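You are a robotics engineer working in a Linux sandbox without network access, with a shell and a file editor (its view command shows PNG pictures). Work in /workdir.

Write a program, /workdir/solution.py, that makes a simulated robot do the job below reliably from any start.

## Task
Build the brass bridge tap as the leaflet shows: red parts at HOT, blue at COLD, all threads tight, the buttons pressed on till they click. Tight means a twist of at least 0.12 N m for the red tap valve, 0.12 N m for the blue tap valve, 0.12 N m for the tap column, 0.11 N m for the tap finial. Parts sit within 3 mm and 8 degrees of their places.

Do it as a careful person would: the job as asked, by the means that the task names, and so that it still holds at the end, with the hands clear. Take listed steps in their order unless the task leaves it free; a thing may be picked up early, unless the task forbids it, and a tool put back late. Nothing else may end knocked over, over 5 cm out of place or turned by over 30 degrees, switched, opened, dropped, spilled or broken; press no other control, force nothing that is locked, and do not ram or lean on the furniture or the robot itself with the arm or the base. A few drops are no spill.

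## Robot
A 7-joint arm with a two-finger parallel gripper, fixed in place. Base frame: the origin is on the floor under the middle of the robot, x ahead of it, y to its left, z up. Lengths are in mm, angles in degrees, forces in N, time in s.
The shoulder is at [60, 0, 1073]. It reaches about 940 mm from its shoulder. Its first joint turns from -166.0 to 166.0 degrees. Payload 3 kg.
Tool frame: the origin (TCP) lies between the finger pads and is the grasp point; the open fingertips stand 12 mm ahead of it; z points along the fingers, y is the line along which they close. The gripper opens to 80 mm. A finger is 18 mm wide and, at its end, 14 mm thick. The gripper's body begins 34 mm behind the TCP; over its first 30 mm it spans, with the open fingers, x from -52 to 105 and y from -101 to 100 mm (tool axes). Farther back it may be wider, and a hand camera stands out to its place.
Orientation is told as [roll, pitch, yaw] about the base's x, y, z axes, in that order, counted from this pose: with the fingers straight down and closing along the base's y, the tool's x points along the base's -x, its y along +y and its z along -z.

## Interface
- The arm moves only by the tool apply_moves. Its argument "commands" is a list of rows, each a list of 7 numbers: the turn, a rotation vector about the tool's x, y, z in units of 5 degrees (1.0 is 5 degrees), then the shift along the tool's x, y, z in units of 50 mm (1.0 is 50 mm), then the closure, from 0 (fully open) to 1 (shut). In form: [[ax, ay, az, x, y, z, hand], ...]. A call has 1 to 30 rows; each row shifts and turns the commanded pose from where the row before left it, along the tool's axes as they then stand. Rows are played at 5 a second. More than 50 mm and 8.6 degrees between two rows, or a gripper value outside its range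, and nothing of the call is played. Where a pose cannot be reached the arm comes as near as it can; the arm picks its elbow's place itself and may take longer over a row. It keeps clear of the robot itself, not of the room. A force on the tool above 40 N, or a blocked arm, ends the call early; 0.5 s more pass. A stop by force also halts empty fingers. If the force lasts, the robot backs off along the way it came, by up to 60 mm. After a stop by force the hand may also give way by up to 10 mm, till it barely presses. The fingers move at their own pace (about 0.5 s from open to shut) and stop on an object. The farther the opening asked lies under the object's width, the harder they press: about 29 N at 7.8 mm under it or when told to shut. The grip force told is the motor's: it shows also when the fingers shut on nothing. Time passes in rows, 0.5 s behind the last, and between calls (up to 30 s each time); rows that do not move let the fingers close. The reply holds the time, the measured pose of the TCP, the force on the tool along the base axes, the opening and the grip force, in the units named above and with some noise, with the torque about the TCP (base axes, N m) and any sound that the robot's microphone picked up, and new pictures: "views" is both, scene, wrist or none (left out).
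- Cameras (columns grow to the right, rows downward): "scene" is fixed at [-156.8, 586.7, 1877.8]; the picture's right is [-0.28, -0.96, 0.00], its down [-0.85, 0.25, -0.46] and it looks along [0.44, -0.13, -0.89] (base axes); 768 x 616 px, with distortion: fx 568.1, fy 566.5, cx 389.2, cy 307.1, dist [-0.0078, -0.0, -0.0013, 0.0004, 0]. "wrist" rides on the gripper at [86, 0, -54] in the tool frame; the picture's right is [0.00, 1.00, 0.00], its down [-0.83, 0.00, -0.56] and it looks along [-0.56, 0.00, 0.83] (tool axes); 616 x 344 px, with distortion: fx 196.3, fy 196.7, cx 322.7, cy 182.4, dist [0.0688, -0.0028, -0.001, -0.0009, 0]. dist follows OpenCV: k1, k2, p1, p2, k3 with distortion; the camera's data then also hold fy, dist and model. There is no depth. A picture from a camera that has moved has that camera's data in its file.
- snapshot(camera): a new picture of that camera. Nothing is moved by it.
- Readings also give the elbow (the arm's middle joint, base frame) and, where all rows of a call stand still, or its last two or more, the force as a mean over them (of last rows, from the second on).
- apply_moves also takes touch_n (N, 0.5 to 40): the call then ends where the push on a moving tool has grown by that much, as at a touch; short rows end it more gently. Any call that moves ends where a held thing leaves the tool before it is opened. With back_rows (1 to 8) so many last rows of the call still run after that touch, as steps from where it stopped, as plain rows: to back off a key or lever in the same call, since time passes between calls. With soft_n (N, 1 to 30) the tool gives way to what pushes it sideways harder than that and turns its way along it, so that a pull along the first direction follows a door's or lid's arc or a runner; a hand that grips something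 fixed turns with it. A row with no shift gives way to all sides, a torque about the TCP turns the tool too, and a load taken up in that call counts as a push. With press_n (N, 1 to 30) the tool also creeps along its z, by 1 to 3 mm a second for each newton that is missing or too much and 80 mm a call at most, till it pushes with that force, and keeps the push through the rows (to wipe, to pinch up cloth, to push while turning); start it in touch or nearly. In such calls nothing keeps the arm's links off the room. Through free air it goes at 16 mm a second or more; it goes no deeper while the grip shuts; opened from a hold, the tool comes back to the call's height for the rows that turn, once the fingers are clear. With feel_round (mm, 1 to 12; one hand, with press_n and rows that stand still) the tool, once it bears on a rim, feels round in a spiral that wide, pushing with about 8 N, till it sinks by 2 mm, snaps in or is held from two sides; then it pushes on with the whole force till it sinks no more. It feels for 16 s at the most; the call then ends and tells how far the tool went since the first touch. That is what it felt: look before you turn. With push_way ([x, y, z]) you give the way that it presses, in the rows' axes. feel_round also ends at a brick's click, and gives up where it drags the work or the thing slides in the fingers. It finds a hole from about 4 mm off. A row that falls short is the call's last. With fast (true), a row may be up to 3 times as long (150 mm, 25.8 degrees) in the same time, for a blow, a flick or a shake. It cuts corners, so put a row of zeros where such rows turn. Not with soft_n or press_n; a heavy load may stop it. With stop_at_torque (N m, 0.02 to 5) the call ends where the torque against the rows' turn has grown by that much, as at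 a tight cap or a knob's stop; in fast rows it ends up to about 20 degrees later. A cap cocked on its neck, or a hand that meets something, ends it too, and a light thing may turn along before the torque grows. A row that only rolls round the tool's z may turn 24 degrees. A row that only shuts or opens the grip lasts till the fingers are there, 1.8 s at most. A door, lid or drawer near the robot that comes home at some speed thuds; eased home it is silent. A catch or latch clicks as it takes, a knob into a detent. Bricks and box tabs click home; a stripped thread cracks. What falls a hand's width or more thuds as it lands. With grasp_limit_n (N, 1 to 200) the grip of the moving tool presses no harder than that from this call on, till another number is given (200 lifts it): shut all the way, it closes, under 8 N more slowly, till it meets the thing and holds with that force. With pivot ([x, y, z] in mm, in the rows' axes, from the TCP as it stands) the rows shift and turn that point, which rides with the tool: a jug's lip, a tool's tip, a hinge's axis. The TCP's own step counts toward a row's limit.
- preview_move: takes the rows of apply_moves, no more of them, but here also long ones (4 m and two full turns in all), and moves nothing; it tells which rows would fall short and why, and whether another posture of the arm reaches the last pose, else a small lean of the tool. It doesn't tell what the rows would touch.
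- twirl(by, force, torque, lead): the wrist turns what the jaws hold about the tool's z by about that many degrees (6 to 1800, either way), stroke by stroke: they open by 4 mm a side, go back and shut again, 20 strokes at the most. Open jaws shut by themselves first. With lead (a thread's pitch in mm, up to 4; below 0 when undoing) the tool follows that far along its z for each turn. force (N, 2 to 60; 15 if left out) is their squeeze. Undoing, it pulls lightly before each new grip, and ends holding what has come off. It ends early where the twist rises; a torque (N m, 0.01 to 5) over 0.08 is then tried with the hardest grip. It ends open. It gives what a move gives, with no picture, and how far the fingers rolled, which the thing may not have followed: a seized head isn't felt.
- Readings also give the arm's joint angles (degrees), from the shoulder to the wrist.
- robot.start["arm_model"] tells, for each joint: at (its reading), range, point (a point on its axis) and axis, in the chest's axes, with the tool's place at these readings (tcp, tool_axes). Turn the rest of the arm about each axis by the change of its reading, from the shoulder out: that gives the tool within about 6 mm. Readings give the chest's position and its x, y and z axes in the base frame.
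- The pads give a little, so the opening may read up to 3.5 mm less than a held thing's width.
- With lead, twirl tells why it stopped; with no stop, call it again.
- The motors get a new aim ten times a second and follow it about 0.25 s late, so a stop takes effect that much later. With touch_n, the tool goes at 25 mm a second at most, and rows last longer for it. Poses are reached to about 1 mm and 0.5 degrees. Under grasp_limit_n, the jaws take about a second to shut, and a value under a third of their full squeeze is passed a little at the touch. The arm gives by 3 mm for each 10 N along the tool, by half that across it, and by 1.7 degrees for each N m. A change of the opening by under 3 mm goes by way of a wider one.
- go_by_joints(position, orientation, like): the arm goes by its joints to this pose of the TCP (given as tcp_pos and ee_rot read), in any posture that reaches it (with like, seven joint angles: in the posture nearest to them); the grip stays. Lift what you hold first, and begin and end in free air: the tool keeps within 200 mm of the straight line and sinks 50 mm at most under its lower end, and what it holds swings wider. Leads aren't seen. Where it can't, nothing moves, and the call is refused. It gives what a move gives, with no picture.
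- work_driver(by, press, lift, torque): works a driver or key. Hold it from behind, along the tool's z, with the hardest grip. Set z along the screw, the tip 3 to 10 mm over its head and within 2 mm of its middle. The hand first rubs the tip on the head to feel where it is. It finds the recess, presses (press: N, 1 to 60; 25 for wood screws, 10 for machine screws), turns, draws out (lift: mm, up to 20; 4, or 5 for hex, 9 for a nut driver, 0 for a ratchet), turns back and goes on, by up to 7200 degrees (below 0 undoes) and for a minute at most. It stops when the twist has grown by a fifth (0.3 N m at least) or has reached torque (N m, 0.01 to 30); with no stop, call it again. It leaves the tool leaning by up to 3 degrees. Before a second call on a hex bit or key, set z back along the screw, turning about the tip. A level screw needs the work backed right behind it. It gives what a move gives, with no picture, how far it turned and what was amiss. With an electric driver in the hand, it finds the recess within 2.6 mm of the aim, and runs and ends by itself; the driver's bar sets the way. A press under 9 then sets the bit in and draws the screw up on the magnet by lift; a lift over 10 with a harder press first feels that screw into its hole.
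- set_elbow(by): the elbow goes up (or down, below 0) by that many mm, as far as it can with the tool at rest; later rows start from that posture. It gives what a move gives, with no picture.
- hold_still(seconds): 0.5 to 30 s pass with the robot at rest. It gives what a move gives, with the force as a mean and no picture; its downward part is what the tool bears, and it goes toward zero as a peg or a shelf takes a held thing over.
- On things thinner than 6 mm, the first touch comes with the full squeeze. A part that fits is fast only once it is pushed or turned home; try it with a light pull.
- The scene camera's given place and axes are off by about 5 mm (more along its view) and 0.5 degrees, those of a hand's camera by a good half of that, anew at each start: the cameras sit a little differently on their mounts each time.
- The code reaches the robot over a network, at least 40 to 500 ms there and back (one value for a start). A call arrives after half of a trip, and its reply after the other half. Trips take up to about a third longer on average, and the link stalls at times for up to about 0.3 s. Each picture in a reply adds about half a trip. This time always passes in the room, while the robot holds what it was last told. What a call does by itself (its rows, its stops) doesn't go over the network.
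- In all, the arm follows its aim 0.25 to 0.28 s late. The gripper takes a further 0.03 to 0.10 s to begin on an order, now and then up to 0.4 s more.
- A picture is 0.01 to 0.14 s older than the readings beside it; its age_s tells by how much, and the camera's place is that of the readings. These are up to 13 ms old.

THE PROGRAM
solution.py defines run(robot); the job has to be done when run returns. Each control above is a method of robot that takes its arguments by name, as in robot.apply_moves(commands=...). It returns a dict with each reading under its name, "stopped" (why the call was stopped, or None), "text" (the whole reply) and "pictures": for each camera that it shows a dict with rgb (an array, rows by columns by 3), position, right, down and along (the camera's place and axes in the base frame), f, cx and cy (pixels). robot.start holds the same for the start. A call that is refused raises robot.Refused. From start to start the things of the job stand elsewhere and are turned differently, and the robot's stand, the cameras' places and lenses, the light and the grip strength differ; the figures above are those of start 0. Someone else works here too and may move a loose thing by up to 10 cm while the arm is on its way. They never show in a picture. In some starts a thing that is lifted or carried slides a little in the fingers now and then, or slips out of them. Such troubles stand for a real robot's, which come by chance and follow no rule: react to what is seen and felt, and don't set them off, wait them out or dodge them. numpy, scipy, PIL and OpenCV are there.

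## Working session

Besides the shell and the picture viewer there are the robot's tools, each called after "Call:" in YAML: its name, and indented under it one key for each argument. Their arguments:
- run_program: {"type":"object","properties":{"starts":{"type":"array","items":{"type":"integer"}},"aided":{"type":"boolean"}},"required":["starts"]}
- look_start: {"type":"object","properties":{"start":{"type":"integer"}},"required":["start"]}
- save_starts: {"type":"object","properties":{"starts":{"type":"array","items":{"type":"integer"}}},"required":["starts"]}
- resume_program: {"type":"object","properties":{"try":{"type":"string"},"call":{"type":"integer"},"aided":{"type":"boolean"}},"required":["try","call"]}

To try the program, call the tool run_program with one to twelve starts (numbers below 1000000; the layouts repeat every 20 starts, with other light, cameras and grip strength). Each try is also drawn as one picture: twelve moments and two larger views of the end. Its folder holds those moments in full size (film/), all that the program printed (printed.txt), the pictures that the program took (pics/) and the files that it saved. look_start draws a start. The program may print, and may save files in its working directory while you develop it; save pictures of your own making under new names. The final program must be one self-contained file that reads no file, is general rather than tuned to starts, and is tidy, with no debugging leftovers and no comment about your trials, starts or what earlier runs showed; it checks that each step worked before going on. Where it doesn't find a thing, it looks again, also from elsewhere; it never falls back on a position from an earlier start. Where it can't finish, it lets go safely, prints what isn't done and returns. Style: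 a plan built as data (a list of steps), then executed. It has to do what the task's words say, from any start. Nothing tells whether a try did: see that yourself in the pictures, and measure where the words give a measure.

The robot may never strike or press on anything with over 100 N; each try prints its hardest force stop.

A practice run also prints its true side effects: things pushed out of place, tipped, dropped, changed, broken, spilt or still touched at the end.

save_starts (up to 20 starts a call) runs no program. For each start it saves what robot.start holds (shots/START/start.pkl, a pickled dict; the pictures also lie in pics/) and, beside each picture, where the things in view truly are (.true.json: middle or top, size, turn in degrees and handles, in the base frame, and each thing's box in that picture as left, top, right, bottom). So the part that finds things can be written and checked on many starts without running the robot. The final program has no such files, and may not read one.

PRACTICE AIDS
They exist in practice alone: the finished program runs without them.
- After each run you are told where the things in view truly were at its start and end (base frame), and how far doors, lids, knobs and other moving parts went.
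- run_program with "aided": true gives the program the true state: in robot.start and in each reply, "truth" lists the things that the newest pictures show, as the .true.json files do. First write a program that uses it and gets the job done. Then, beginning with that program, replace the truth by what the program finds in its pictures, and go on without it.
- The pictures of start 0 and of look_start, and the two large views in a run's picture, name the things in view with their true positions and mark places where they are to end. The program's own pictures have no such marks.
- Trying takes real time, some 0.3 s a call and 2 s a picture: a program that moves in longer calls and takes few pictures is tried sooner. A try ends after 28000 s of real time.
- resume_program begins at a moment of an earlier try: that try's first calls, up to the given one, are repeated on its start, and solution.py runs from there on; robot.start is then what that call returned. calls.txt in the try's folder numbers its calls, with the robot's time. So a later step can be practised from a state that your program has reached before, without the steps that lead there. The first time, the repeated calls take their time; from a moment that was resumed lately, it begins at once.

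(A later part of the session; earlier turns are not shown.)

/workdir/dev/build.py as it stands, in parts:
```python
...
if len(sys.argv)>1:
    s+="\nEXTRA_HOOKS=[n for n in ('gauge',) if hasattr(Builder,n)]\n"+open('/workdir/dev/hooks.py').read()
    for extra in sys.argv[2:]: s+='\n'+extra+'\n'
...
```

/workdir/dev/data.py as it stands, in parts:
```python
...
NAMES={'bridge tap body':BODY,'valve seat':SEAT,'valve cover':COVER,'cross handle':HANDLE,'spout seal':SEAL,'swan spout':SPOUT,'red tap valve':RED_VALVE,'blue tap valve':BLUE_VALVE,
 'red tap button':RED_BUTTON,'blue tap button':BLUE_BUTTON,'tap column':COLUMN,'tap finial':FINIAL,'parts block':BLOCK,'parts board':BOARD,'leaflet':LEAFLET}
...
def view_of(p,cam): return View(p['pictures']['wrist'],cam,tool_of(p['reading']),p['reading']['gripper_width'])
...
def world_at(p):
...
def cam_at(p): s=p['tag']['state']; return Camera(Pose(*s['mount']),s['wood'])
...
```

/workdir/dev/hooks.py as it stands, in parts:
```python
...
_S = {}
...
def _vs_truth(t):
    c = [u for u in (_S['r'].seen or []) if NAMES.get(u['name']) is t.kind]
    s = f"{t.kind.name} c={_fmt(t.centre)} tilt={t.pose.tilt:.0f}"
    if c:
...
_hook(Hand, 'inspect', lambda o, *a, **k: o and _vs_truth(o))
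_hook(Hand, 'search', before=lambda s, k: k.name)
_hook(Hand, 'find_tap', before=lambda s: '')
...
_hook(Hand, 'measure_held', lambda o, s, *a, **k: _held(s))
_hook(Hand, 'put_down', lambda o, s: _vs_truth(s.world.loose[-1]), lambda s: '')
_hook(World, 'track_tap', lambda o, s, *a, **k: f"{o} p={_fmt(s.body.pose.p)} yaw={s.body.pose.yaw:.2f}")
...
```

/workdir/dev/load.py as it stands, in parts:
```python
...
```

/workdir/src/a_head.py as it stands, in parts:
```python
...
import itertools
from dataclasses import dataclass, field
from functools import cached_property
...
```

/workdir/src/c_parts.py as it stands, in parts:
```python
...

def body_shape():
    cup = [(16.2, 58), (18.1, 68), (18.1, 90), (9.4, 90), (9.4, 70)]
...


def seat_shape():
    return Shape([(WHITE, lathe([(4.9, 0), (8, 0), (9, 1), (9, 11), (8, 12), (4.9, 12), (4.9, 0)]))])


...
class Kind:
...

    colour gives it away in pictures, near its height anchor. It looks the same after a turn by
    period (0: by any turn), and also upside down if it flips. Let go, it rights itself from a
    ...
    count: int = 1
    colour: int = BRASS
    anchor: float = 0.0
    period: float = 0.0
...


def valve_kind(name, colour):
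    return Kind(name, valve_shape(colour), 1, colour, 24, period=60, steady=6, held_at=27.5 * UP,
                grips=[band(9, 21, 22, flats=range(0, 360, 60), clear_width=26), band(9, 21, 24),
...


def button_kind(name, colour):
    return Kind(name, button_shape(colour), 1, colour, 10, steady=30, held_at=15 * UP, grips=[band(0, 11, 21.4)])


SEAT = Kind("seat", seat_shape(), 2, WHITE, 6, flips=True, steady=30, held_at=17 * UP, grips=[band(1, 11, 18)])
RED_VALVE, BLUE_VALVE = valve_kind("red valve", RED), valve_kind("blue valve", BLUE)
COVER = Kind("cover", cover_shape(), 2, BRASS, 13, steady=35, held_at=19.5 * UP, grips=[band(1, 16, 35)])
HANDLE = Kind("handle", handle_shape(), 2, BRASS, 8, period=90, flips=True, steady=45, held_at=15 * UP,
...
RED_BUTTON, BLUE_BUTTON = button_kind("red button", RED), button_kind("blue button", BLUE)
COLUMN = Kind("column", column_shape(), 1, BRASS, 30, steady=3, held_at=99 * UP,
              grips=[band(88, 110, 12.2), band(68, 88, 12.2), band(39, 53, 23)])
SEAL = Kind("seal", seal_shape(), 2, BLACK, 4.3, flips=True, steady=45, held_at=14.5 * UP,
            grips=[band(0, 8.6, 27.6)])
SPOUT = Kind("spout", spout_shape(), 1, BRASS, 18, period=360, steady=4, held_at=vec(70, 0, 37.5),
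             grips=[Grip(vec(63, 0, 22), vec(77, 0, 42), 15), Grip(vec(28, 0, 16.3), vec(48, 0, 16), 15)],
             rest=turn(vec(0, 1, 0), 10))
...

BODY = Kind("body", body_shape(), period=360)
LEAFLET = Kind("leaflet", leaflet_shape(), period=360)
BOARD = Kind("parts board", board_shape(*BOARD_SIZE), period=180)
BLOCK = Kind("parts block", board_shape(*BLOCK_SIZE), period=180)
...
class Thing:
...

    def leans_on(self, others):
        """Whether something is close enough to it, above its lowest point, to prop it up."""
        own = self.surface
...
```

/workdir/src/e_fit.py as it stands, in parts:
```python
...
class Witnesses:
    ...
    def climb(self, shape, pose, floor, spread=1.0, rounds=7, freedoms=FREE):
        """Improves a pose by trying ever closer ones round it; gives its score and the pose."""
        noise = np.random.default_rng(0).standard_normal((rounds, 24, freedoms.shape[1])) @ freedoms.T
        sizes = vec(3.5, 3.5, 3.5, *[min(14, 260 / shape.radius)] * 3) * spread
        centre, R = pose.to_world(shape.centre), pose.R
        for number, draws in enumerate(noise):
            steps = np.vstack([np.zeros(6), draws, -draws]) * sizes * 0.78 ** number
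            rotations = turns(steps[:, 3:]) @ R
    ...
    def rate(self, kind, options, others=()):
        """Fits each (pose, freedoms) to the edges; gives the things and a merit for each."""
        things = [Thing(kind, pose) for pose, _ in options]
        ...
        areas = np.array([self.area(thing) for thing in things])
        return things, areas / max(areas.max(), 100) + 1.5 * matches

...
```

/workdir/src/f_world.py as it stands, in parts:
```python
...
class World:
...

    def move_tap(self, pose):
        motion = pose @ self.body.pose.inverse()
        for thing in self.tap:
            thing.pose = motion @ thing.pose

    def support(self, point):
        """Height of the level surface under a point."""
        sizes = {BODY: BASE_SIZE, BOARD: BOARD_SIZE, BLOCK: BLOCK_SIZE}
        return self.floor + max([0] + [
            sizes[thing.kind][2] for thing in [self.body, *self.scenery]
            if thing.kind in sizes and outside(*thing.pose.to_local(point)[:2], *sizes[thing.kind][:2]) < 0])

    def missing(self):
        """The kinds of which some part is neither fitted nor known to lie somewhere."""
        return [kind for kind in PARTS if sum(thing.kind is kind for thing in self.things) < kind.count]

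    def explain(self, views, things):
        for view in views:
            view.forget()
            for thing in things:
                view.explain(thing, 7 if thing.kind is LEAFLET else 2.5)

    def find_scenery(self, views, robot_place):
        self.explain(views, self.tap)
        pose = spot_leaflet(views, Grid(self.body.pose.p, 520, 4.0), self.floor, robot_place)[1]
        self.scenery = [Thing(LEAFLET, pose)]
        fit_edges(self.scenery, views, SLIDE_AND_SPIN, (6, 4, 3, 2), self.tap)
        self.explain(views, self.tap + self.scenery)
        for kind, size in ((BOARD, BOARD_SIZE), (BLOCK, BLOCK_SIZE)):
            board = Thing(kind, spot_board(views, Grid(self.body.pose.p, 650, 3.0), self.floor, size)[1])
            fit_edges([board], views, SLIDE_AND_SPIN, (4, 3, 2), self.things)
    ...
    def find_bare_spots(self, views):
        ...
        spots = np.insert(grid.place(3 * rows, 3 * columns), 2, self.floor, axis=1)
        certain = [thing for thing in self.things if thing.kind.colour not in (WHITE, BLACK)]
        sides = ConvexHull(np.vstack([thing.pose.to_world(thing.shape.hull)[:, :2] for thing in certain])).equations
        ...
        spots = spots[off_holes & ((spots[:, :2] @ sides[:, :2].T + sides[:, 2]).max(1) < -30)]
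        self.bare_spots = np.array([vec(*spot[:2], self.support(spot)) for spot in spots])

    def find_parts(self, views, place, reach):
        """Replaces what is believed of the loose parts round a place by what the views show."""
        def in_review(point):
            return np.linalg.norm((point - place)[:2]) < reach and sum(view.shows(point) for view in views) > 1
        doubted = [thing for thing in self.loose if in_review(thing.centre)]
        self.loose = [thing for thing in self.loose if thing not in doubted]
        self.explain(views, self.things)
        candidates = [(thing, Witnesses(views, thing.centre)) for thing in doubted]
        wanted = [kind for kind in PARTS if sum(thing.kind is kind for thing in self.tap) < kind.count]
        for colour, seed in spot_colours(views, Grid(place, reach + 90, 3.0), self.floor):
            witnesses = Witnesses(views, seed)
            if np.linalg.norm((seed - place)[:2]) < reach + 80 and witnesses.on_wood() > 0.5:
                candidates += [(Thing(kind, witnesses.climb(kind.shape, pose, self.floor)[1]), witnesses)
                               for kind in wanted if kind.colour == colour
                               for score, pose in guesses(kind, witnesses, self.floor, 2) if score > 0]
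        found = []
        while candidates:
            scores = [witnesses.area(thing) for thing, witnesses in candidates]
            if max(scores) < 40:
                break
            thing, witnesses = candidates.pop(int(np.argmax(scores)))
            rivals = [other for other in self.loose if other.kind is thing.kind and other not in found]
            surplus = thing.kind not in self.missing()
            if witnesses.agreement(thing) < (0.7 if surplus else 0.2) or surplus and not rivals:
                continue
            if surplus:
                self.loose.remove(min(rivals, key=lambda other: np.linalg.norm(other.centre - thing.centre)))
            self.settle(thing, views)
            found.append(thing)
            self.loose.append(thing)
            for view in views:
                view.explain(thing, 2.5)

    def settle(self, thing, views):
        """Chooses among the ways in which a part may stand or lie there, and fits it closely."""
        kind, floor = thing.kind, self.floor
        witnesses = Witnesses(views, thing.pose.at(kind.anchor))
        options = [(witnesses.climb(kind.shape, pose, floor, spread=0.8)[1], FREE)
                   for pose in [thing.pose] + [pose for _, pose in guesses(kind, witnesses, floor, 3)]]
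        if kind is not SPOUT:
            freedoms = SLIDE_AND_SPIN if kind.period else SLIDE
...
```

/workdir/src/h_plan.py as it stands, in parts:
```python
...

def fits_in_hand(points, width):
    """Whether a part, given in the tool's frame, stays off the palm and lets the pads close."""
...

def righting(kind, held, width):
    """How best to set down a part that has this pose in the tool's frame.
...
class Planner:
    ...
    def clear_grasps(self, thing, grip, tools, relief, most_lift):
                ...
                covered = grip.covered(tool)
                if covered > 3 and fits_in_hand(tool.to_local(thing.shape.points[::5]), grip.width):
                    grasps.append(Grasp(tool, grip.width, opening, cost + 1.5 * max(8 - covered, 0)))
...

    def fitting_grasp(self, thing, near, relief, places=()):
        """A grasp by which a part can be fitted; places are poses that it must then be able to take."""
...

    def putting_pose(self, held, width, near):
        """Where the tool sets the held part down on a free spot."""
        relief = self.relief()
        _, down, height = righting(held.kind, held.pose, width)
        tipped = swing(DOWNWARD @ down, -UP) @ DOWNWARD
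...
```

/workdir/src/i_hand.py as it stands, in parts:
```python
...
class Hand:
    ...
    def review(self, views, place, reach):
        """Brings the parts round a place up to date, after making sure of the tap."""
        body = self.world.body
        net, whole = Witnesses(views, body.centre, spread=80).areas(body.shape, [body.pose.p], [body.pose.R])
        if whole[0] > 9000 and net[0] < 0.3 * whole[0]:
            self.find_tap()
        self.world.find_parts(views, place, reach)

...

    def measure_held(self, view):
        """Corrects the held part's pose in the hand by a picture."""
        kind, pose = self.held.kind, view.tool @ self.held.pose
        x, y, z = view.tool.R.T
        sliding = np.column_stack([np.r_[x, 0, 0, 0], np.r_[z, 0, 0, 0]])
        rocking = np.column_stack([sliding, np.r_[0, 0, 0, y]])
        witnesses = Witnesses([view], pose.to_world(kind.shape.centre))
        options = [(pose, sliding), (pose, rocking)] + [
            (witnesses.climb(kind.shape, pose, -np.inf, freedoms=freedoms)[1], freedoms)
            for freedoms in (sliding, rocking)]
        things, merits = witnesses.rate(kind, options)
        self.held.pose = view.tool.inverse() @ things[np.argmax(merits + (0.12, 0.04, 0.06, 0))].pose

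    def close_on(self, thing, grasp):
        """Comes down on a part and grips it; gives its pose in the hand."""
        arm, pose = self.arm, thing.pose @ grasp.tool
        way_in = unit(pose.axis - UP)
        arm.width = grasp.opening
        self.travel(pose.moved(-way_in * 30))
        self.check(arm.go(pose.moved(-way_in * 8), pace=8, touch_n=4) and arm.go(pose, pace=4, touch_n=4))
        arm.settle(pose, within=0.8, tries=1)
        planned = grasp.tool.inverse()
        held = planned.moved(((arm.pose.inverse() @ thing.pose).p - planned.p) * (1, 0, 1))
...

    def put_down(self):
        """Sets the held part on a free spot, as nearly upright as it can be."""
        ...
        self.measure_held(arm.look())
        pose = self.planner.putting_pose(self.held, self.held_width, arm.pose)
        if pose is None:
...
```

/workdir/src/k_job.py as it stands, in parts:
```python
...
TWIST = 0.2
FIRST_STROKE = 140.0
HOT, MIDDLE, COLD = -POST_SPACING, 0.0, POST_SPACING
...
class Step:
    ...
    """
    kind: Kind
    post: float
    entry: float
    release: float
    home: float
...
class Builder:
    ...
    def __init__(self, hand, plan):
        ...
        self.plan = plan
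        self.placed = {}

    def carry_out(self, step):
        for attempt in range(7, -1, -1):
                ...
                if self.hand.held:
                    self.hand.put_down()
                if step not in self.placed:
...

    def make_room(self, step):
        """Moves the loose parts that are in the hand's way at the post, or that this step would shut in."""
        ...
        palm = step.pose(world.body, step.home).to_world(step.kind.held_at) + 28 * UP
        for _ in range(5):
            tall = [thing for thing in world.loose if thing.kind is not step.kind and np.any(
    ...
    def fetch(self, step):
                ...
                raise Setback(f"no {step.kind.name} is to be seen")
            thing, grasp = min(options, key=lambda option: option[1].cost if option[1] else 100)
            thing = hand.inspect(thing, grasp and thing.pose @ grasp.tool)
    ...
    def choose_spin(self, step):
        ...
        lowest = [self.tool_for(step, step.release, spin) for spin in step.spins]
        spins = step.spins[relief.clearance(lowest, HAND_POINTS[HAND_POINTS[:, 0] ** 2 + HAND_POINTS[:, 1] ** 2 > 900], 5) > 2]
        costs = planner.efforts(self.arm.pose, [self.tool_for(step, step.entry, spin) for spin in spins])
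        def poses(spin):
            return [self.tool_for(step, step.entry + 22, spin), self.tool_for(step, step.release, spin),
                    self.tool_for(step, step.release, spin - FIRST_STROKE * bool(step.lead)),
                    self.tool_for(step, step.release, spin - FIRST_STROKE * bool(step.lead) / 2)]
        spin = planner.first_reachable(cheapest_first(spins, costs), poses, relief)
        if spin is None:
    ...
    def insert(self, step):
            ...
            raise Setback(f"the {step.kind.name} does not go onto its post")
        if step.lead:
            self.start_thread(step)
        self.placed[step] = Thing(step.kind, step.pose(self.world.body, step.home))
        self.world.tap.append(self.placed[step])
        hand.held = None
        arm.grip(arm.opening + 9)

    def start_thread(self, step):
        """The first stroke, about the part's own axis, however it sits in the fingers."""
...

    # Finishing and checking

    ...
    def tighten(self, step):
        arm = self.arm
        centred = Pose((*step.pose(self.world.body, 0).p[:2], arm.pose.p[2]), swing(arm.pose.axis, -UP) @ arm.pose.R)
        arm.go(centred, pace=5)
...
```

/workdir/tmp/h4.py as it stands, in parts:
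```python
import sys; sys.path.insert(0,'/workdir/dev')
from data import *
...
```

```bash
cd /workdir; cat > dev/ed.py <<'E'
def sub(name,old,new,count=1):
    p=f'/workdir/src/{name}.py'; s=open(p).read()
    assert s.count(old)>=1,(name,old[:70]); assert count!=1 or s.count(old)==1,('many',name,old[:70])
    open(p,'w').write(s.replace(old,new))
def swap(name,start,end,new):
    """replaces from the line containing start up to (not including) end"""
    p=f'/workdir/src/{name}.py'; s=open(p).read(); assert s.count(start)==1,(s.count(start),start)
    i=s.index(start); j=s.index(end,i+len(start)) if end else len(s)
    open(p,'w').write(s[:i]+new+s[j:])
E
python - <<'E'
import sys; sys.path.insert(0,'/workdir/dev')
from ed import *
# body: brass alone for presence checks
swap('c_parts','def body_shape():','def seat_shape','''def bridge_skins():
    cup = [(16.2, 58), (18.1, 68), (18.1, 90), (9.4, 90), (9.4, 70)]
    post = lathe([(26, 24), (26, 26), (14.8, 31.5), (12.5, 37), (13.4, 46)] + cup)
    return [(BRASS, post - (POST_SPACING, 0, 0)), (BRASS, post + (POST_SPACING, 0, 0)),
            (BRASS, lathe([(0, 45), (7.8, 46), (12.7, 50.5)] + cup)),
            (BRASS, tube([(-72, 56.5), (-13, 56.5)], 8.2)), (BRASS, tube([(13, 56.5), (72, 56.5)], 8.2))]


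def body_shape():
    plate = [(WALNUT, slab(BASE_SIZE[0] - 1, BASE_SIZE[1] - 1, 0, BASE_SIZE[2] - 0.5))]
    labels = [(colour, slab(50, 18, -0.4, 0) + place) for colour, place in LABEL_PLACES.items()]
    return Shape(bridge_skins() + plate + labels, voxel=1.2)


''')
sub('c_parts','''BODY = Kind("body", body_shape(), period=360)
''','''BODY = Kind("body", body_shape(), period=360)
BRIDGE = Shape(bridge_skins(), voxel=1.2)
''')
sub('c_parts','''Grip(vec(28, 0, 16.3), vec(48, 0, 16), 15)],''','''Grip(vec(28, 0, 16.3), vec(48, 0, 16), 15),
                    band(27, 36, 32, flats=(-20, 0, 20, 160, 180, 200))],''')
swap('c_parts','''
    def leans_on(self, others):''',None,'')
swap('f_world','    def move_tap(self, pose):','    def missing','''    def move_tap(self, pose):
        before = self.body.pose.inverse()
        for thing in self.tap[1:]:
            thing.pose = pose @ (before @ thing.pose)
        self.body.pose = pose

    def support(self, points, inset=0.0):
        """Heights of the level surfaces under points, not counting a rim of this width."""
        sizes = {BODY: BASE_SIZE, BOARD: BOARD_SIZE, BLOCK: BLOCK_SIZE}
        heights = np.zeros(np.shape(points)[:-1])
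        for thing in [self.body, *self.scenery]:
            if thing.kind in sizes:
                length, width, height = sizes[thing.kind]
                x, y, _ = thing.pose.to_local(points).T
                heights = np.maximum(heights, height * (outside(x, y, length, width) < -inset))
        return self.floor + heights

    def can_rest(self, thing):
        """Whether a part can stay as it is: on something, in nothing, and with its middle borne."""
        points = thing.surface[::2]
        if (points[:, 2] - self.support(points, 2.5)).min() < -2.5:
            return False
        touching = points[:, 2] < self.support(points, -1.5) + 1.8
        for other in self.things:
            if other.kind not in (BOARD, BLOCK) and other.near(thing.centre, thing.shape.radius):
                touching |= cKDTree(other.surface).query(points, distance_upper_bound=3)[0] < 3
        ways = circle(12).T
        return touching.any() and ((points[touching] - thing.centre)[:, :2] @ ways).max(0).min() > -1.5

''')
sub('f_world','''        self.bare_spots = np.array([vec(*spot[:2], self.support(spot)) for spot in spots])
''','''        self.bare_spots = np.column_stack([spots[:, :2], self.support(spots)])
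''')
swap('f_world','    def find_parts(self',None,'''    def find_parts(self, views, place, reach):
        """Replaces what is believed of the loose parts round a place by what the views show."""
        def in_review(point):
            return np.linalg.norm((point - place)[:2]) < reach and sum(view.shows(point) for view in views) > 1
        doubted = [thing for thing in self.loose if in_review(thing.centre)]
        self.loose = [thing for thing in self.loose if thing not in doubted]
        self.explain(views, self.things)
        candidates = [(thing, Witnesses(views, thing.centre)) for thing in doubted]
        wanted = [kind for kind in PARTS if sum(thing.kind is kind for thing in self.tap) < kind.count]
        for colour, seed in spot_colours(views, Grid(place, reach + 90, 3.0), self.floor):
            witnesses = Witnesses(views, seed)
            if np.linalg.norm((seed - place)[:2]) < reach + 80 and witnesses.on_wood() > 0.5:
                candidates += [(Thing(kind, witnesses.climb(kind.shape, pose, self.floor)[1]), witnesses)
                               for kind in wanted if colour in kind.colours
                               for score, pose in guesses(kind, witnesses, self.floor, 2) if score > 0]
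        while candidates:
            scores = [witnesses.area(thing) for thing, witnesses in candidates]
            if max(scores) < 40:
                break
            thing, witnesses = candidates.pop(int(np.argmax(scores)))
            surplus = thing.kind not in self.missing()
            if witnesses.agreement(thing) > (0.6 if surplus else 0.2):
                thing.match = self.settle(thing, views)
                if thing.match > (0.3 if surplus else 0.12):
                    self.loose.append(thing)
                    for view in views:
                        view.explain(thing, 2.5)

    def settle(self, thing, views):
        """Chooses among the ways in which a part may stand or lie there; tells how its edges then match."""
        kind, floor = thing.kind, self.floor
        witnesses = Witnesses(views, thing.pose.at(kind.anchor))
        options = [(witnesses.climb(kind.shape, pose, floor, spread=0.8)[1], FREE)
                   for pose in [thing.pose] + [pose for _, pose in guesses(kind, witnesses, floor, 3)]]
        if kind is not SPOUT:
            freedoms = SLIDE_AND_SPIN if kind.period else SLIDE
            supports = set(self.support(thing.centre + 5 * vec((1, 1, 0), (1, -1, 0), (-1, 1, 0), (-1, -1, 0))))
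            for support, flip in itertools.product(supports, (0,) if kind.flips or kind.steady < 20 else (0, 180)):
                R = rot_z(thing.pose.yaw) @ turn(vec(1, 0, 0), flip)
                standing = Pose((*thing.centre[:2], support + kind.shape.high[2] * (flip > 0)), R)
                options.append((witnesses.climb(kind.shape, standing, floor, freedoms=freedoms)[1], freedoms))
        near = [other for other in self.things if other.near(thing.centre, 150)]
        choices, matches, merits = witnesses.rate(kind, options, near)
        for i, (choice, (_, freedoms)) in enumerate(zip(choices, options)):
            if kind.flips and choice.pose.tilt > 90:
                choice.pose = choice.pose.turned(turn(choice.pose.R[:, 0], 180), choice.centre)
            if freedoms is not FREE:
                merits[i] += 0.12
            elif kind is not SPOUT and not self.can_rest(choice):
                merits[i] -= 0.4 if choice.pose.tilt < 65 else 0.15
        thing.pose = choices[merits.argmax()].pose
        return matches[merits.argmax()]

    def tap_agreement(self, views):
        """How well the bridge's brass shows where it is believed to be, and its area in view."""
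        pose = self.body.pose
        net, whole = Witnesses(views, self.body.centre, spread=80).areas(BRIDGE, [pose.p], [pose.R])
        return net[0] / max(whole[0], 1), whole[0]

    def track_tap(self, views, others=()):
        """Fits the tap anew from where it was believed to be; tells whether it is there."""
        before = self.body.pose
        witnesses = Witnesses(views, self.body.centre, spread=80)
        for climb in (False, True):
            body = Thing(BODY, witnesses.climb(BRIDGE, before, -np.inf, 1.5, 9, SLIDE_AND_SPIN)[1] if climb else before)
            self.move_tap(body.pose)
            match = fit_edges([body], views, SLIDE_AND_SPIN, (4, 3, 3, 2, 2, 1.5, 1.5), [*self.tap[1:], *others])
            self.move_tap(body.pose)
            if match > 0.45 * self.usual_match and self.tap_agreement(views)[0] > 0.55:
                return True
        self.move_tap(before)
        return False
''')
sub('c_parts','''    kind: Kind
    pose: Pose
''','''    kind: Kind
    pose: Pose
    match: float = 1.0
''')
sub('c_parts','''    colour gives it away in pictures, near its height anchor.''','''    Its colours give it away in pictures, near its height anchor.''')
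sub('c_parts','    colour: int = BRASS\n','    colours: tuple = (BRASS,)\n')
sub('c_parts','1, colour, 24,','1, (colour, BRASS), 24,'); sub('c_parts','1, colour, 10,','1, (colour,), 10,')
sub('c_parts','2, WHITE, 6','2, (WHITE,), 6'); sub('c_parts','2, BLACK, 4.3','2, (BLACK,), 4.3')
sub('c_parts','shape(), 2, BRASS,','shape(), 2, (BRASS,),',0); sub('c_parts','shape(), 1, BRASS,','shape(), 1, (BRASS,),',0)
sub('f_world','thing.kind.colour not in (WHITE, BLACK)','thing.kind not in (SEAT, SEAL)')
sub('e_fit','gives the things and a merit for each.','gives the things, their matches and their merits.')
sub('e_fit','return things, areas / max','return things, matches, areas / max')
swap('h_plan','def fits_in_hand','def righting','''def fits_in_hand(points, width, opening):
    """Whether a part, given in the tool's frame, stays off the palm and lets the pads close."""
    x, y, z = points.T
    on_palm = (z < -31.5) & (x > -56) & (x < 34) | (z < -45)
    in_the_way = (np.abs(x) < 8) & (z < FINGERTIP) & (np.abs(y) > width / 2 + 2) & (np.abs(y) < opening / 2 + 30)
    return not (on_palm | in_the_way).any()


''')
sub('h_plan','thing.shape.points[::5]), grip.width):','thing.shape.points[::5]), grip.width, opening):')
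sub('h_plan','''    def putting_pose(self, held, width, near):
        """Where the tool sets the held part down on a free spot."""
        relief = self.relief()
''','''    def putting_pose(self, held, width, near, reserved):
        """Where the tool sets the held part down on a free spot, away from things yet to come."""
        relief = self.relief(extra=reserved)
''')
swap('i_hand','''        body = self.world.body
        net, whole''','        self.world.find_parts','''        agreement, area = self.world.tap_agreement(views)
        if area > 2000 and agreement < 0.3:
            self.find_tap()
''')
swap('i_hand','    def measure_held','    def close_on','''    def measure_held(self, view):
        """Corrects the held part's pose by a picture: it may have slid down, and a long one swung."""
        kind, pose = self.held.kind, view.tool @ self.held.pose
        centre, hinge = pose.to_world(kind.shape.centre), view.tool.R[:, 1]
        freedoms = np.r_[unit(UP - hinge * hinge[2]), 0, 0, 0][:, None]
        if kind.shape.radius > 28:
            swinging = np.r_[np.radians(np.cross(hinge, centre - view.tool.at(4))), hinge]
            freedoms = np.column_stack([freedoms, swinging])
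        witnesses = Witnesses([view], centre)
        options = [pose.moved(-drop * freedoms[:3, 0]) for drop in (0, 2.5, 5, 8)]
        if kind.shape.radius > 28:
            options.append(witnesses.climb(kind.shape, pose, -np.inf, freedoms=freedoms)[1])
        things, _, merits = witnesses.rate(kind, [(option, freedoms) for option in options])
        merits[0] += 0.06
        self.held.pose = view.tool.inverse() @ things[merits.argmax()].pose

''')
sub('i_hand','def put_down(self):','def put_down(self, reserved):')
sub('i_hand','self.held_width, arm.pose)','self.held_width, arm.pose, reserved)')
sub('e_fit','''        noise = np.random.default_rng(0).standard_normal((rounds, 24, freedoms.shape[1])) @ freedoms.T
        sizes = vec(3.5, 3.5, 3.5, *[min(14, 260 / shape.radius)] * 3) * spread
''','''        sizes = np.where(freedoms[3:].any(0), min(14, 260 / shape.radius), 3.5) * spread
        noise = np.random.default_rng(0).standard_normal((rounds, 24, len(sizes))) * sizes @ freedoms.T
''')
sub('e_fit','draws, -draws]) * sizes * 0.78','draws, -draws]) * 0.78')
swap('k_job','    def make_room(self','    def fitting_grasp','''    def coming(self, until=None):
        """The parts that the plan will add before a step, or in all, in their places."""
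        steps = self.plan[:self.plan.index(until)] if until else self.plan
        return [Thing(step.kind, step.pose(self.world.body, step.home)) for step in steps if step not in self.placed]

    def in_the_way(self, thing, step):
        """Whether the hand would hit a loose part while it works at a post."""
        palm = step.pose(self.world.body, step.home).to_world(step.kind.held_at) + 28 * UP
        offsets = thing.surface - palm
        near = np.linalg.norm(offsets[:, :2], axis=1) < HAND_REACH + 10
        return thing.kind is not step.kind and np.any(near & (offsets[:, 2] > 0))

    def gets_shut_in(self, thing):
        """Whether the growing tap would keep the hand from a loose part."""
        coming = self.coming([step for step in self.plan if step.kind is thing.kind][-1])
        if not coming or not thing.near(self.world.body.centre, 250):
            return False
        grasp = self.planner.fitting_grasp(thing, self.arm.pose, self.planner.relief(self.world.loose, coming))
        return not grasp

    def make_room(self, step):
        for _ in range(6):
            awkward = [thing for thing in self.world.loose if self.in_the_way(thing, step)
                       or self.shifts[thing.kind] < 2 * thing.kind.count and self.gets_shut_in(thing)]
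            if not awkward:
                return
            self.shifts[awkward[0].kind] += 1
            self.shift(awkward[0])

''')
sub('k_job','        self.placed = {}\n','        self.placed = {}\n        self.shifts = Counter()\n')
sub('a_head','from dataclasses','from collections import Counter\nfrom dataclasses')
sub('k_job','hand.put_down()','hand.put_down(self.coming())',0)
sub('k_job','HAND_POINTS[HAND_POINTS[:, 0] ** 2 + HAND_POINTS[:, 1] ** 2 > 900], 5) > 2]','HAND_POINTS, 5) > 0]')
swap('k_job','''            return [self.tool_for(step, step.entry + 22, spin), self''','        spin = planner.first','''            stroke = [self.tool_for(step, step.release, spin - angle) for angle in range(0, STROKE + 1, 35)]
            return [self.tool_for(step, step.entry + 22, spin), *stroke[:None if step.lead else 1]]
''')
sub('k_job','FIRST_STROKE = 140.0','STROKE = 140')
sub('k_job','''        if step.lead:
            self.start_thread(step)
''','')
sub('k_job','''        hand.held = None
        arm.grip(arm.opening + 9)
''','''        hand.held = None
        if not step.lead:
            arm.grip(arm.opening + 9)
''')
swap('k_job','    def start_thread','    # Finishing','')
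swap('k_job','        centred = Pose(','        for _ in range(5):','')
sub('k_job','''option[1].cost if option[1] else 100)''','''(option[1].cost if option[1] else 20) - 20 * option[0].match)''')
s=open('/workdir/dev/hooks.py').read().replace("lambda o, s: _vs_truth(s.world.loose[-1]), lambda s: ''","lambda o, s, *a: _vs_truth(s.world.loose[-1]), lambda s, *a: ''").replace('tilt={t.pose.tilt:.0f}"','tilt={t.pose.tilt:.0f} m={t.match:.2f}"')
open('/workdir/dev/hooks.py','w').write(s)
E
cat > tmp/h5.py <<'E'
import sys; sys.path.insert(0,'/workdir/dev')
from data import *
class FakeArm: kinematics=None
for run in sys.argv[1:]:
    prev=None; out=[]
    for p in wrist_pics(run):
        h=held_at(p)
        v=view_of(p,cam_at(p)); W=world_at(p)
        if p['tag']['by'][0] in('aim','finish','inspect') and p['tag']['state']['usual']:
            a,ar=W.tap_agreement([v])
            if ar>2000: out.append(round(float(a),2))
        if not h: prev=None; continue
        if prev is None: prev=h
        H=Hand(FakeArm(),W); H.held=Thing(h.kind,prev.pose); H.measure_held(v)
        t=Thing(h.kind,v.tool@H.held.pose)
        c=[u for u in p['truth'] if NAMES.get(u['name']) is h.kind]
        u=min(c,key=lambda u:np.linalg.norm(t.centre-u['centre']))
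        print(p['n'],h.kind.name,'moved',(H.held.pose.p-prev.pose.p).round(1),'err',((t.centre-u['centre']-vec(.7,0,.3))@v.tool.R).round(1),'tilt',round(t.pose.tilt,1),u['tilt'])
    print(sorted(out))
E
python tmp/h5.py 012_start38 012_start29; sed -i '/^# where do/,$d' tmp/h4.py; python tmp/h4.py | tail -4
```

```text
45 seat moved [0.  0.  0.4] err [-1.3 -0.2  0.8] tilt 0.2 0
47 seat moved [-0.   0.   0.3] err [-0.4 -0.4  0.8] tilt 0.3 0
49 seat moved [ 0.2 -0.   0.4] err [-0.5 -1.   0.9] tilt 29.3 29
68 seat moved [ 0.   0.  -0.3] err [ 0.7 -0.6  0.1] tilt 0.2 1
87 red valve moved [ 0.9 -0.   0.4] err [-1.1 -1.1  0.8] tilt 2.6 1
147 blue valve moved [-0.2  0.   0.5] err [-1.4  0.7  1.2] tilt 94.2 90
164 blue valve moved [-0.8 -0.  -1.7] err [ 0.  1. -1.] tilt 94.0 90
180 blue valve moved [-0.3  0.   0.4] err [ 0.1 -0.1  0.6] tilt 1.1 1
206 cover moved [0. 0. 0.] err [-0.4 -1.3  0.7] tilt 0.0 1
208 cover moved [0. 0. 0.] err [-0.4 -0.2  0.8] tilt 0.0 1
230 cover moved [0.  0.  3.5] err [-0.1  0.6  0.4] tilt 0.2 0
232 cover moved [-0.  -0.   3.2] err [-0.   0.3 -0.1] tilt 0.4 0
234 cover moved [0.8 0.  4.4] err [0.5 0.7 0.2] tilt 20.0 20
236 cover moved [-2.3  0.   5.3] err [-2.5  0.3  1.5] tilt 23.2 23
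243 cover moved [-2.3  0.   5.4] err [-2.6  0.3  2.2] tilt 22.8 21
252 cover moved [-2.3  0.   5.5] err [-2.5  0.2  2.2] tilt 23.1 22
254 cover moved [-2.1  0.   5. ] err [-2.8  0.5  1.4] tilt 23.1 22
261 cover moved [-2.3  0.   5.6] err [-2.6  0.4  2.2] tilt 22.6 21
277 cover moved [-0.   0.   0.1] err [-0.2  0.2 -0. ] tilt 0.3 0
296 handle moved [ 0.1  0.  -1. ] err [ 0.5  0.4 -0.9] tilt 0.1 1
298 handle moved [ 0.2 -0.  -0.2] err [ 0.3  0.4 -0.1] tilt 1.5 2
304 handle moved [ 0.7  0.  -1. ] err [ 0.7  1.3 -1. ] tilt 3.5 1
322 handle moved [ 0.8  0.  -1.3] err [ 1.1  1.2 -1. ] tilt 4.4 0
324 handle moved [0.3 0.  0.4] err [ 0.6  0.4 -1.2] tilt 2.1 4
326 handle moved [0.3 0.  0.9] err [ 1.2  0.  -0.5] tilt 20.3 19
328 handle moved [ 0.1 -0.   0.6] err [ 0.5  0.5 -0.9] tilt 5.0 5
330 handle moved [0.5 0.  1. ] err [ 0.   1.  -0.3] tilt 3.2 4
332 handle moved [0.5 0.  0.3] err [ 1.2  0.3 -1.5] tilt 18.3 17
[0.61, 0.64, 0.68, 0.71, 0.73, 0.74, 0.76, 0.78, 0.78, 0.79, 0.79, 0.79, 0.79, 0.79, 0.79, 0.8, 0.8, 0.81, 0.82, 0.83, 0.84, 0.84, 0.86, 0.86, 0.88, 0.88, 0.89, 0.94, 0.94, 0.97, 0.97]
43 seat moved [ 0.   0.  -0.4] err [-1.   0.6 -0. ] tilt 0.3 0
82 seat moved [-0.   0.  -0.1] err [-0.7 -0.2 -0.5] tilt 0.2 1
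102 red valve moved [ 1.9 -0.  -1.2] err [-1.3  0.3 -0.4] tilt 4.4 0
127 blue valve moved [ 0.8  0.  -0.6] err [-0.6  0.4 -0.1] tilt 1.8 0
153 cover moved [-0.  -0.  -0.4] err [-1.   0.8 -0.3] tilt 0.5 1
172 cover moved [-0.   0.  -0.2] err [-1.   0.3  0.1] tilt 0.3 1
193 handle moved [-0.7  0.  -1.3] err [-0.8  0.8 -1.2] tilt 3.9 1
217 handle moved [0.1 0.  0. ] err [-1.1  0.9  0. ] tilt 0.6 0
235 red button moved [-0.  -0.  -0.7] err [-0.7  0.4 -0.8] tilt 0.3 0
251 red button moved [0.2 0.  2.4] err [-0.2  0.7  3.4] tilt 24.7 0
267 red button moved [-0.  -0.  -0.5] err [-0.4  0.4  0.3] tilt 0.1 1
273 red button moved [-0.   0.  -0.7] err [-0.6 -0.5 -0.3] tilt 0.3 1
291 blue button moved [-0.3  0.  -0.5] err [0.8 0.2 2. ] tilt 35.1 3
305 blue button moved [-0.2  0.   0.8] err [-0.6  1.3  1. ] tilt 32.2 1
320 blue button moved [ 0.  -0.  -0.5] err [-0.9  0.4 -0.5] tilt 0.1 0
322 blue button moved [ 0.   0.  -0.6] err [-0.7  0.2 -0.8] tilt 0.1 0
341 column moved [-0.   0.  -0.5] err [ 0.1 -0.7  0.2] tilt 0.4 0
379 seal moved [ 0.   0.  -0.3] err [-0.4  0.1  0.3] tilt 0.1 0
387 seal moved [ 0.   0.  -0.5] err [ 0.1  0.3 -0.5] tilt 1.7 2
396 seal moved [ 0.  -0.  -0.7] err [-0.5  0.2 -0.4] tilt 2.0 11
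398 seal moved [ 0.2 -0.  -0.8] err [ 0.2  0.2 -0.7] tilt 17.5 4
[0.54, 0.61, 0.64, 0.64, 0.68, 0.68, 0.68, 0.68, 0.69, 0.69, 0.71, 0.72, 0.72, 0.72, 0.73, 0.73, 0.74, 0.74, 0.74, 0.74, 0.74, 0.75, 0.76, 0.76, 0.76, 0.76, 0.76, 0.76, 0.76, 0.79, 0.79, 0.79, 0.79, 0.79, 0.8, 0.8, 0.82, 0.82, 0.82, 0.82, 0.83, 0.83, 0.84, 0.85, 0.85, 0.85, 0.85, 0.86, 0.87, 0.87, 0.89, 0.89, 0.89, 0.9, 0.91, 0.94]
None
(np.float64(2.950606893694935), array([ 0.        , -0.41853884, 37.4853843 ]), array([[-0.        ,  1.        , -0.        ],
       [ 0.99756405,  0.        ,  0.06975647],
       [ 0.06975647,  0.        , -0.99756405]]), np.float64(10.790294486699223))
```

```bash
cd /workdir; python - <<'E'
import sys; sys.path.insert(0,'/workdir/dev')
from ed import *
swap('i_hand','    def measure_held','    def close_on','''    def measure_held(self, view):
        """Corrects the held part's pose by a picture: it may have slid down, and a long one swung."""
        shape, pose = self.held.shape, view.tool @ self.held.pose
        centre, hinge = pose.to_world(shape.centre), view.tool.R[:, 1]
        down = unit(hinge * hinge[2] - UP)
        sliding = np.r_[down, 0, 0, 0][:, None]
        swinging = np.column_stack([sliding, np.r_[np.radians(np.cross(hinge, centre - view.tool.at(4))), hinge]])
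        witnesses = Witnesses([view], centre)
        options = [(pose.moved(drop * down), sliding) for drop in (0, 2.5, 5, 8)]
        options += [(pose, swinging), (witnesses.climb(shape, pose, -np.inf, freedoms=swinging)[1], swinging)]
        things, _, merits = witnesses.rate(self.held.kind, options if shape.radius > 28 else options[:4])
        merits[0] += 0.04
        merits[4:] -= 0.15 if shape.radius < 50 else -0.05
        self.held.pose = view.tool.inverse() @ things[merits.argmax()].pose

''')
sub('i_hand','''        self.check(arm.go(pose.moved(-way_in * 8), pace=8, touch_n=4) and arm.go(pose, pace=4, touch_n=4))
        arm.settle(pose, within=0.8, tries=1)
''','''        self.check(arm.go(pose.moved(-way_in * 8), pace=8, touch_n=4))
        if arm.go(pose, pace=4, touch_n=4):
            arm.settle(pose, within=0.8, tries=1)
        self.check(np.linalg.norm(arm.pose.p - pose.p) < 3)
''')
sub('c_parts','band(27, 36, 32,','band(28, 36.4, 32,')
sub('f_world','[0] > 0.55','[0] > 0.42')
s=open('/workdir/dev/hooks.py').read()
s=s.replace("_hook(Hand, 'search'","""_old_review = Hand.review
def _review(s, views, place, reach):
    pickle.dump(dict(n=_S['r'].n, count=len(views), place=place, reach=reach, state=_state()), open('reviews.pkl', 'ab')); _old_review(s, views, place, reach)
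Hand.review = _review
_hook(Hand, 'search'""")
open('/workdir/dev/hooks.py','w').write(s)
E
cat >> dev/data.py <<'E'
def vs_truth(t,truth):
    c=[u for u in truth if NAMES.get(u['name']) is t.kind]
    if not c: return 999,0,None
    u=min(c,key=lambda u:np.linalg.norm(t.centre-u['centre'])); tt=min(u['tilt'],180-u['tilt']) if t.kind.flips else u['tilt']
    return np.linalg.norm((t.centre-u['centre']-vec(.7,0,.3))*(1,1,0.5)),t.pose.tilt-tt,u
E
cat > tmp/h6.py <<'E'
import sys; sys.path.insert(0,'/workdir/dev')
from data import *
for run in sys.argv[1:]:
    P=[p for p in wrist_pics(run) if p['tag']['by'][0] in('inspect','search')]
    ms=[]
    for a,b in zip(P[::2],P[1::2]):
        if a['n']>412: break
        W=world_at(b); cam=cam_at(b); vs=[view_of(p,cam) for p in (a,b)]; truth=a['truth']+b['truth']
        kinds=[NAMES[u['name']] for u in truth if u['name'] in NAMES]
        mid=np.mean([v.eye+v.tool.R@unit(vec(-.45,0,1))*150 for v in vs],0)
        c=[u for u in truth if NAMES.get(u['name']) in PARTS and u['centre'][2]<990]; place=vec(*min(c,key=lambda u:np.linalg.norm(mid-u['centre']))['centre'])
        before=list(W.loose); t0=time.time(); poses={id(t):t.pose for t in before}
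        W.find_parts(vs,place,65 if a['tag']['by'][0]=='inspect' else 170)
        s=''
        for t in W.loose:
            if t in before and poses[id(t)] is t.pose: continue
            e,dt,u=vs_truth(t,truth); ms.append(round(float(t.match),2))
            s+=f" {t.kind.name}"+(f"[e={e:.1f} tilt {t.pose.tilt:.0f} d{dt:.0f} m={t.match:.2f}]" if e>1.8 or abs(dt)>3 or t.match<0.3 else '')
        print(a['n'],s,'| gone',[(t.kind.name,round(vs_truth(t,truth)[0])) for t in before if t not in W.loose],round(time.time()-t0,1))
    print(sorted(ms))
E
python tmp/h6.py 012_start38 > tmp/o1 & python tmp/h6.py 012_start29 > tmp/o2; wait; cat tmp/o1 tmp/o2
```

```text
35  seat | gone [('seat', 0)] 1.5
59  seat | gone [('seat', 0)] 1.2
78  red valve red button | gone [('red valve', 0), ('red button', 1)] 5.2
102  blue valve[e=0.4 tilt 0 d0 m=0.30] | gone [('blue valve', 0)] 2.0
115  column blue valve blue button[e=2.1 tilt 86 d86 m=0.27] | gone [('blue button', 1), ('column', 1)] 7.3
138  column[e=0.8 tilt 0 d0 m=0.26] blue valve[e=1.1 tilt 97 d7 m=0.31] | gone [('column', 1), ('blue valve', 0)] 4.4
155  blue valve | gone [('blue valve', 4)] 2.9
170  blue valve | gone [('blue valve', 4)] 2.0
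196  cover | gone [('cover', 1)] 1.8
219  cover | gone [('cover', 0)] 2.2
268  cover | gone [('cover', 9)] 1.9
287  handle | gone [('handle', 0)] 2.3
313  handle | gone [] 1.7
[0.26, 0.27, 0.3, 0.31, 0.34, 0.35, 0.38, 0.38, 0.4, 0.41, 0.42, 0.43, 0.43, 0.43, 0.44, 0.47, 0.51]
34  seat | gone [('seat', 1)] 4.9
53  seat | gone [('seat', 0)] 4.5
57  finial seat[e=46.9 tilt 78 d78 m=0.99] seat | gone [('finial', 0), ('seal', 464)] 3.4
65  seat[e=127.5 tilt 88 d88 m=0.13] seat | gone [('seat', 1)] 5.5
69  seat | gone [] 1.2
73  seat | gone [('seat', 1)] 1.6
92  red valve | gone [('red valve', 0)] 2.5
117  blue valve | gone [('blue valve', 1)] 1.9
144  cover seal seal[e=16.5 tilt 86 d86 m=0.31] | gone [('cover', 1)] 2.2
163  cover | gone [('cover', 1)] 2.4
183  handle | gone [('handle', 1)] 1.6
203  handle seal | gone [] 9.1
227  red button | gone [('red button', 0)] 0.9
242  finial red button | gone [('red button', 4)] 1.6
257  red button | gone [('red button', 9)] 1.2
282  blue button[e=1.1 tilt 0 d0 m=0.24] | gone [('blue button', 1)] 1.0
297  blue button[e=1.6 tilt 0 d0 m=0.24] | gone [('blue button', 5)] 0.9
311  blue button[e=0.7 tilt 0 d0 m=0.28] | gone [('blue button', 5)] 0.8
332  column | gone [] 2.1
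356  seal[e=77.7 tilt 22 d22 m=0.33] | gone [] 1.6
360  seal[e=58.4 tilt 10 d10 m=0.33] | gone [] 0.8
364  seal seal[e=38.0 tilt 77 d77 m=0.17] | gone [('seal', 0)] 1.3
409  spout | gone [] 1.8
[0.13, 0.17, 0.24, 0.24, 0.28, 0.31, 0.33, 0.33, 0.34, 0.42, 0.43, 0.45, 0.48, 0.49, 0.51, 0.52, 0.52, 0.53, 0.55, 0.55, 0.56, 0.56, 0.56, 0.56, 0.59, 0.6, 0.6, 0.6, 0.6, 0.67, 0.99]
```

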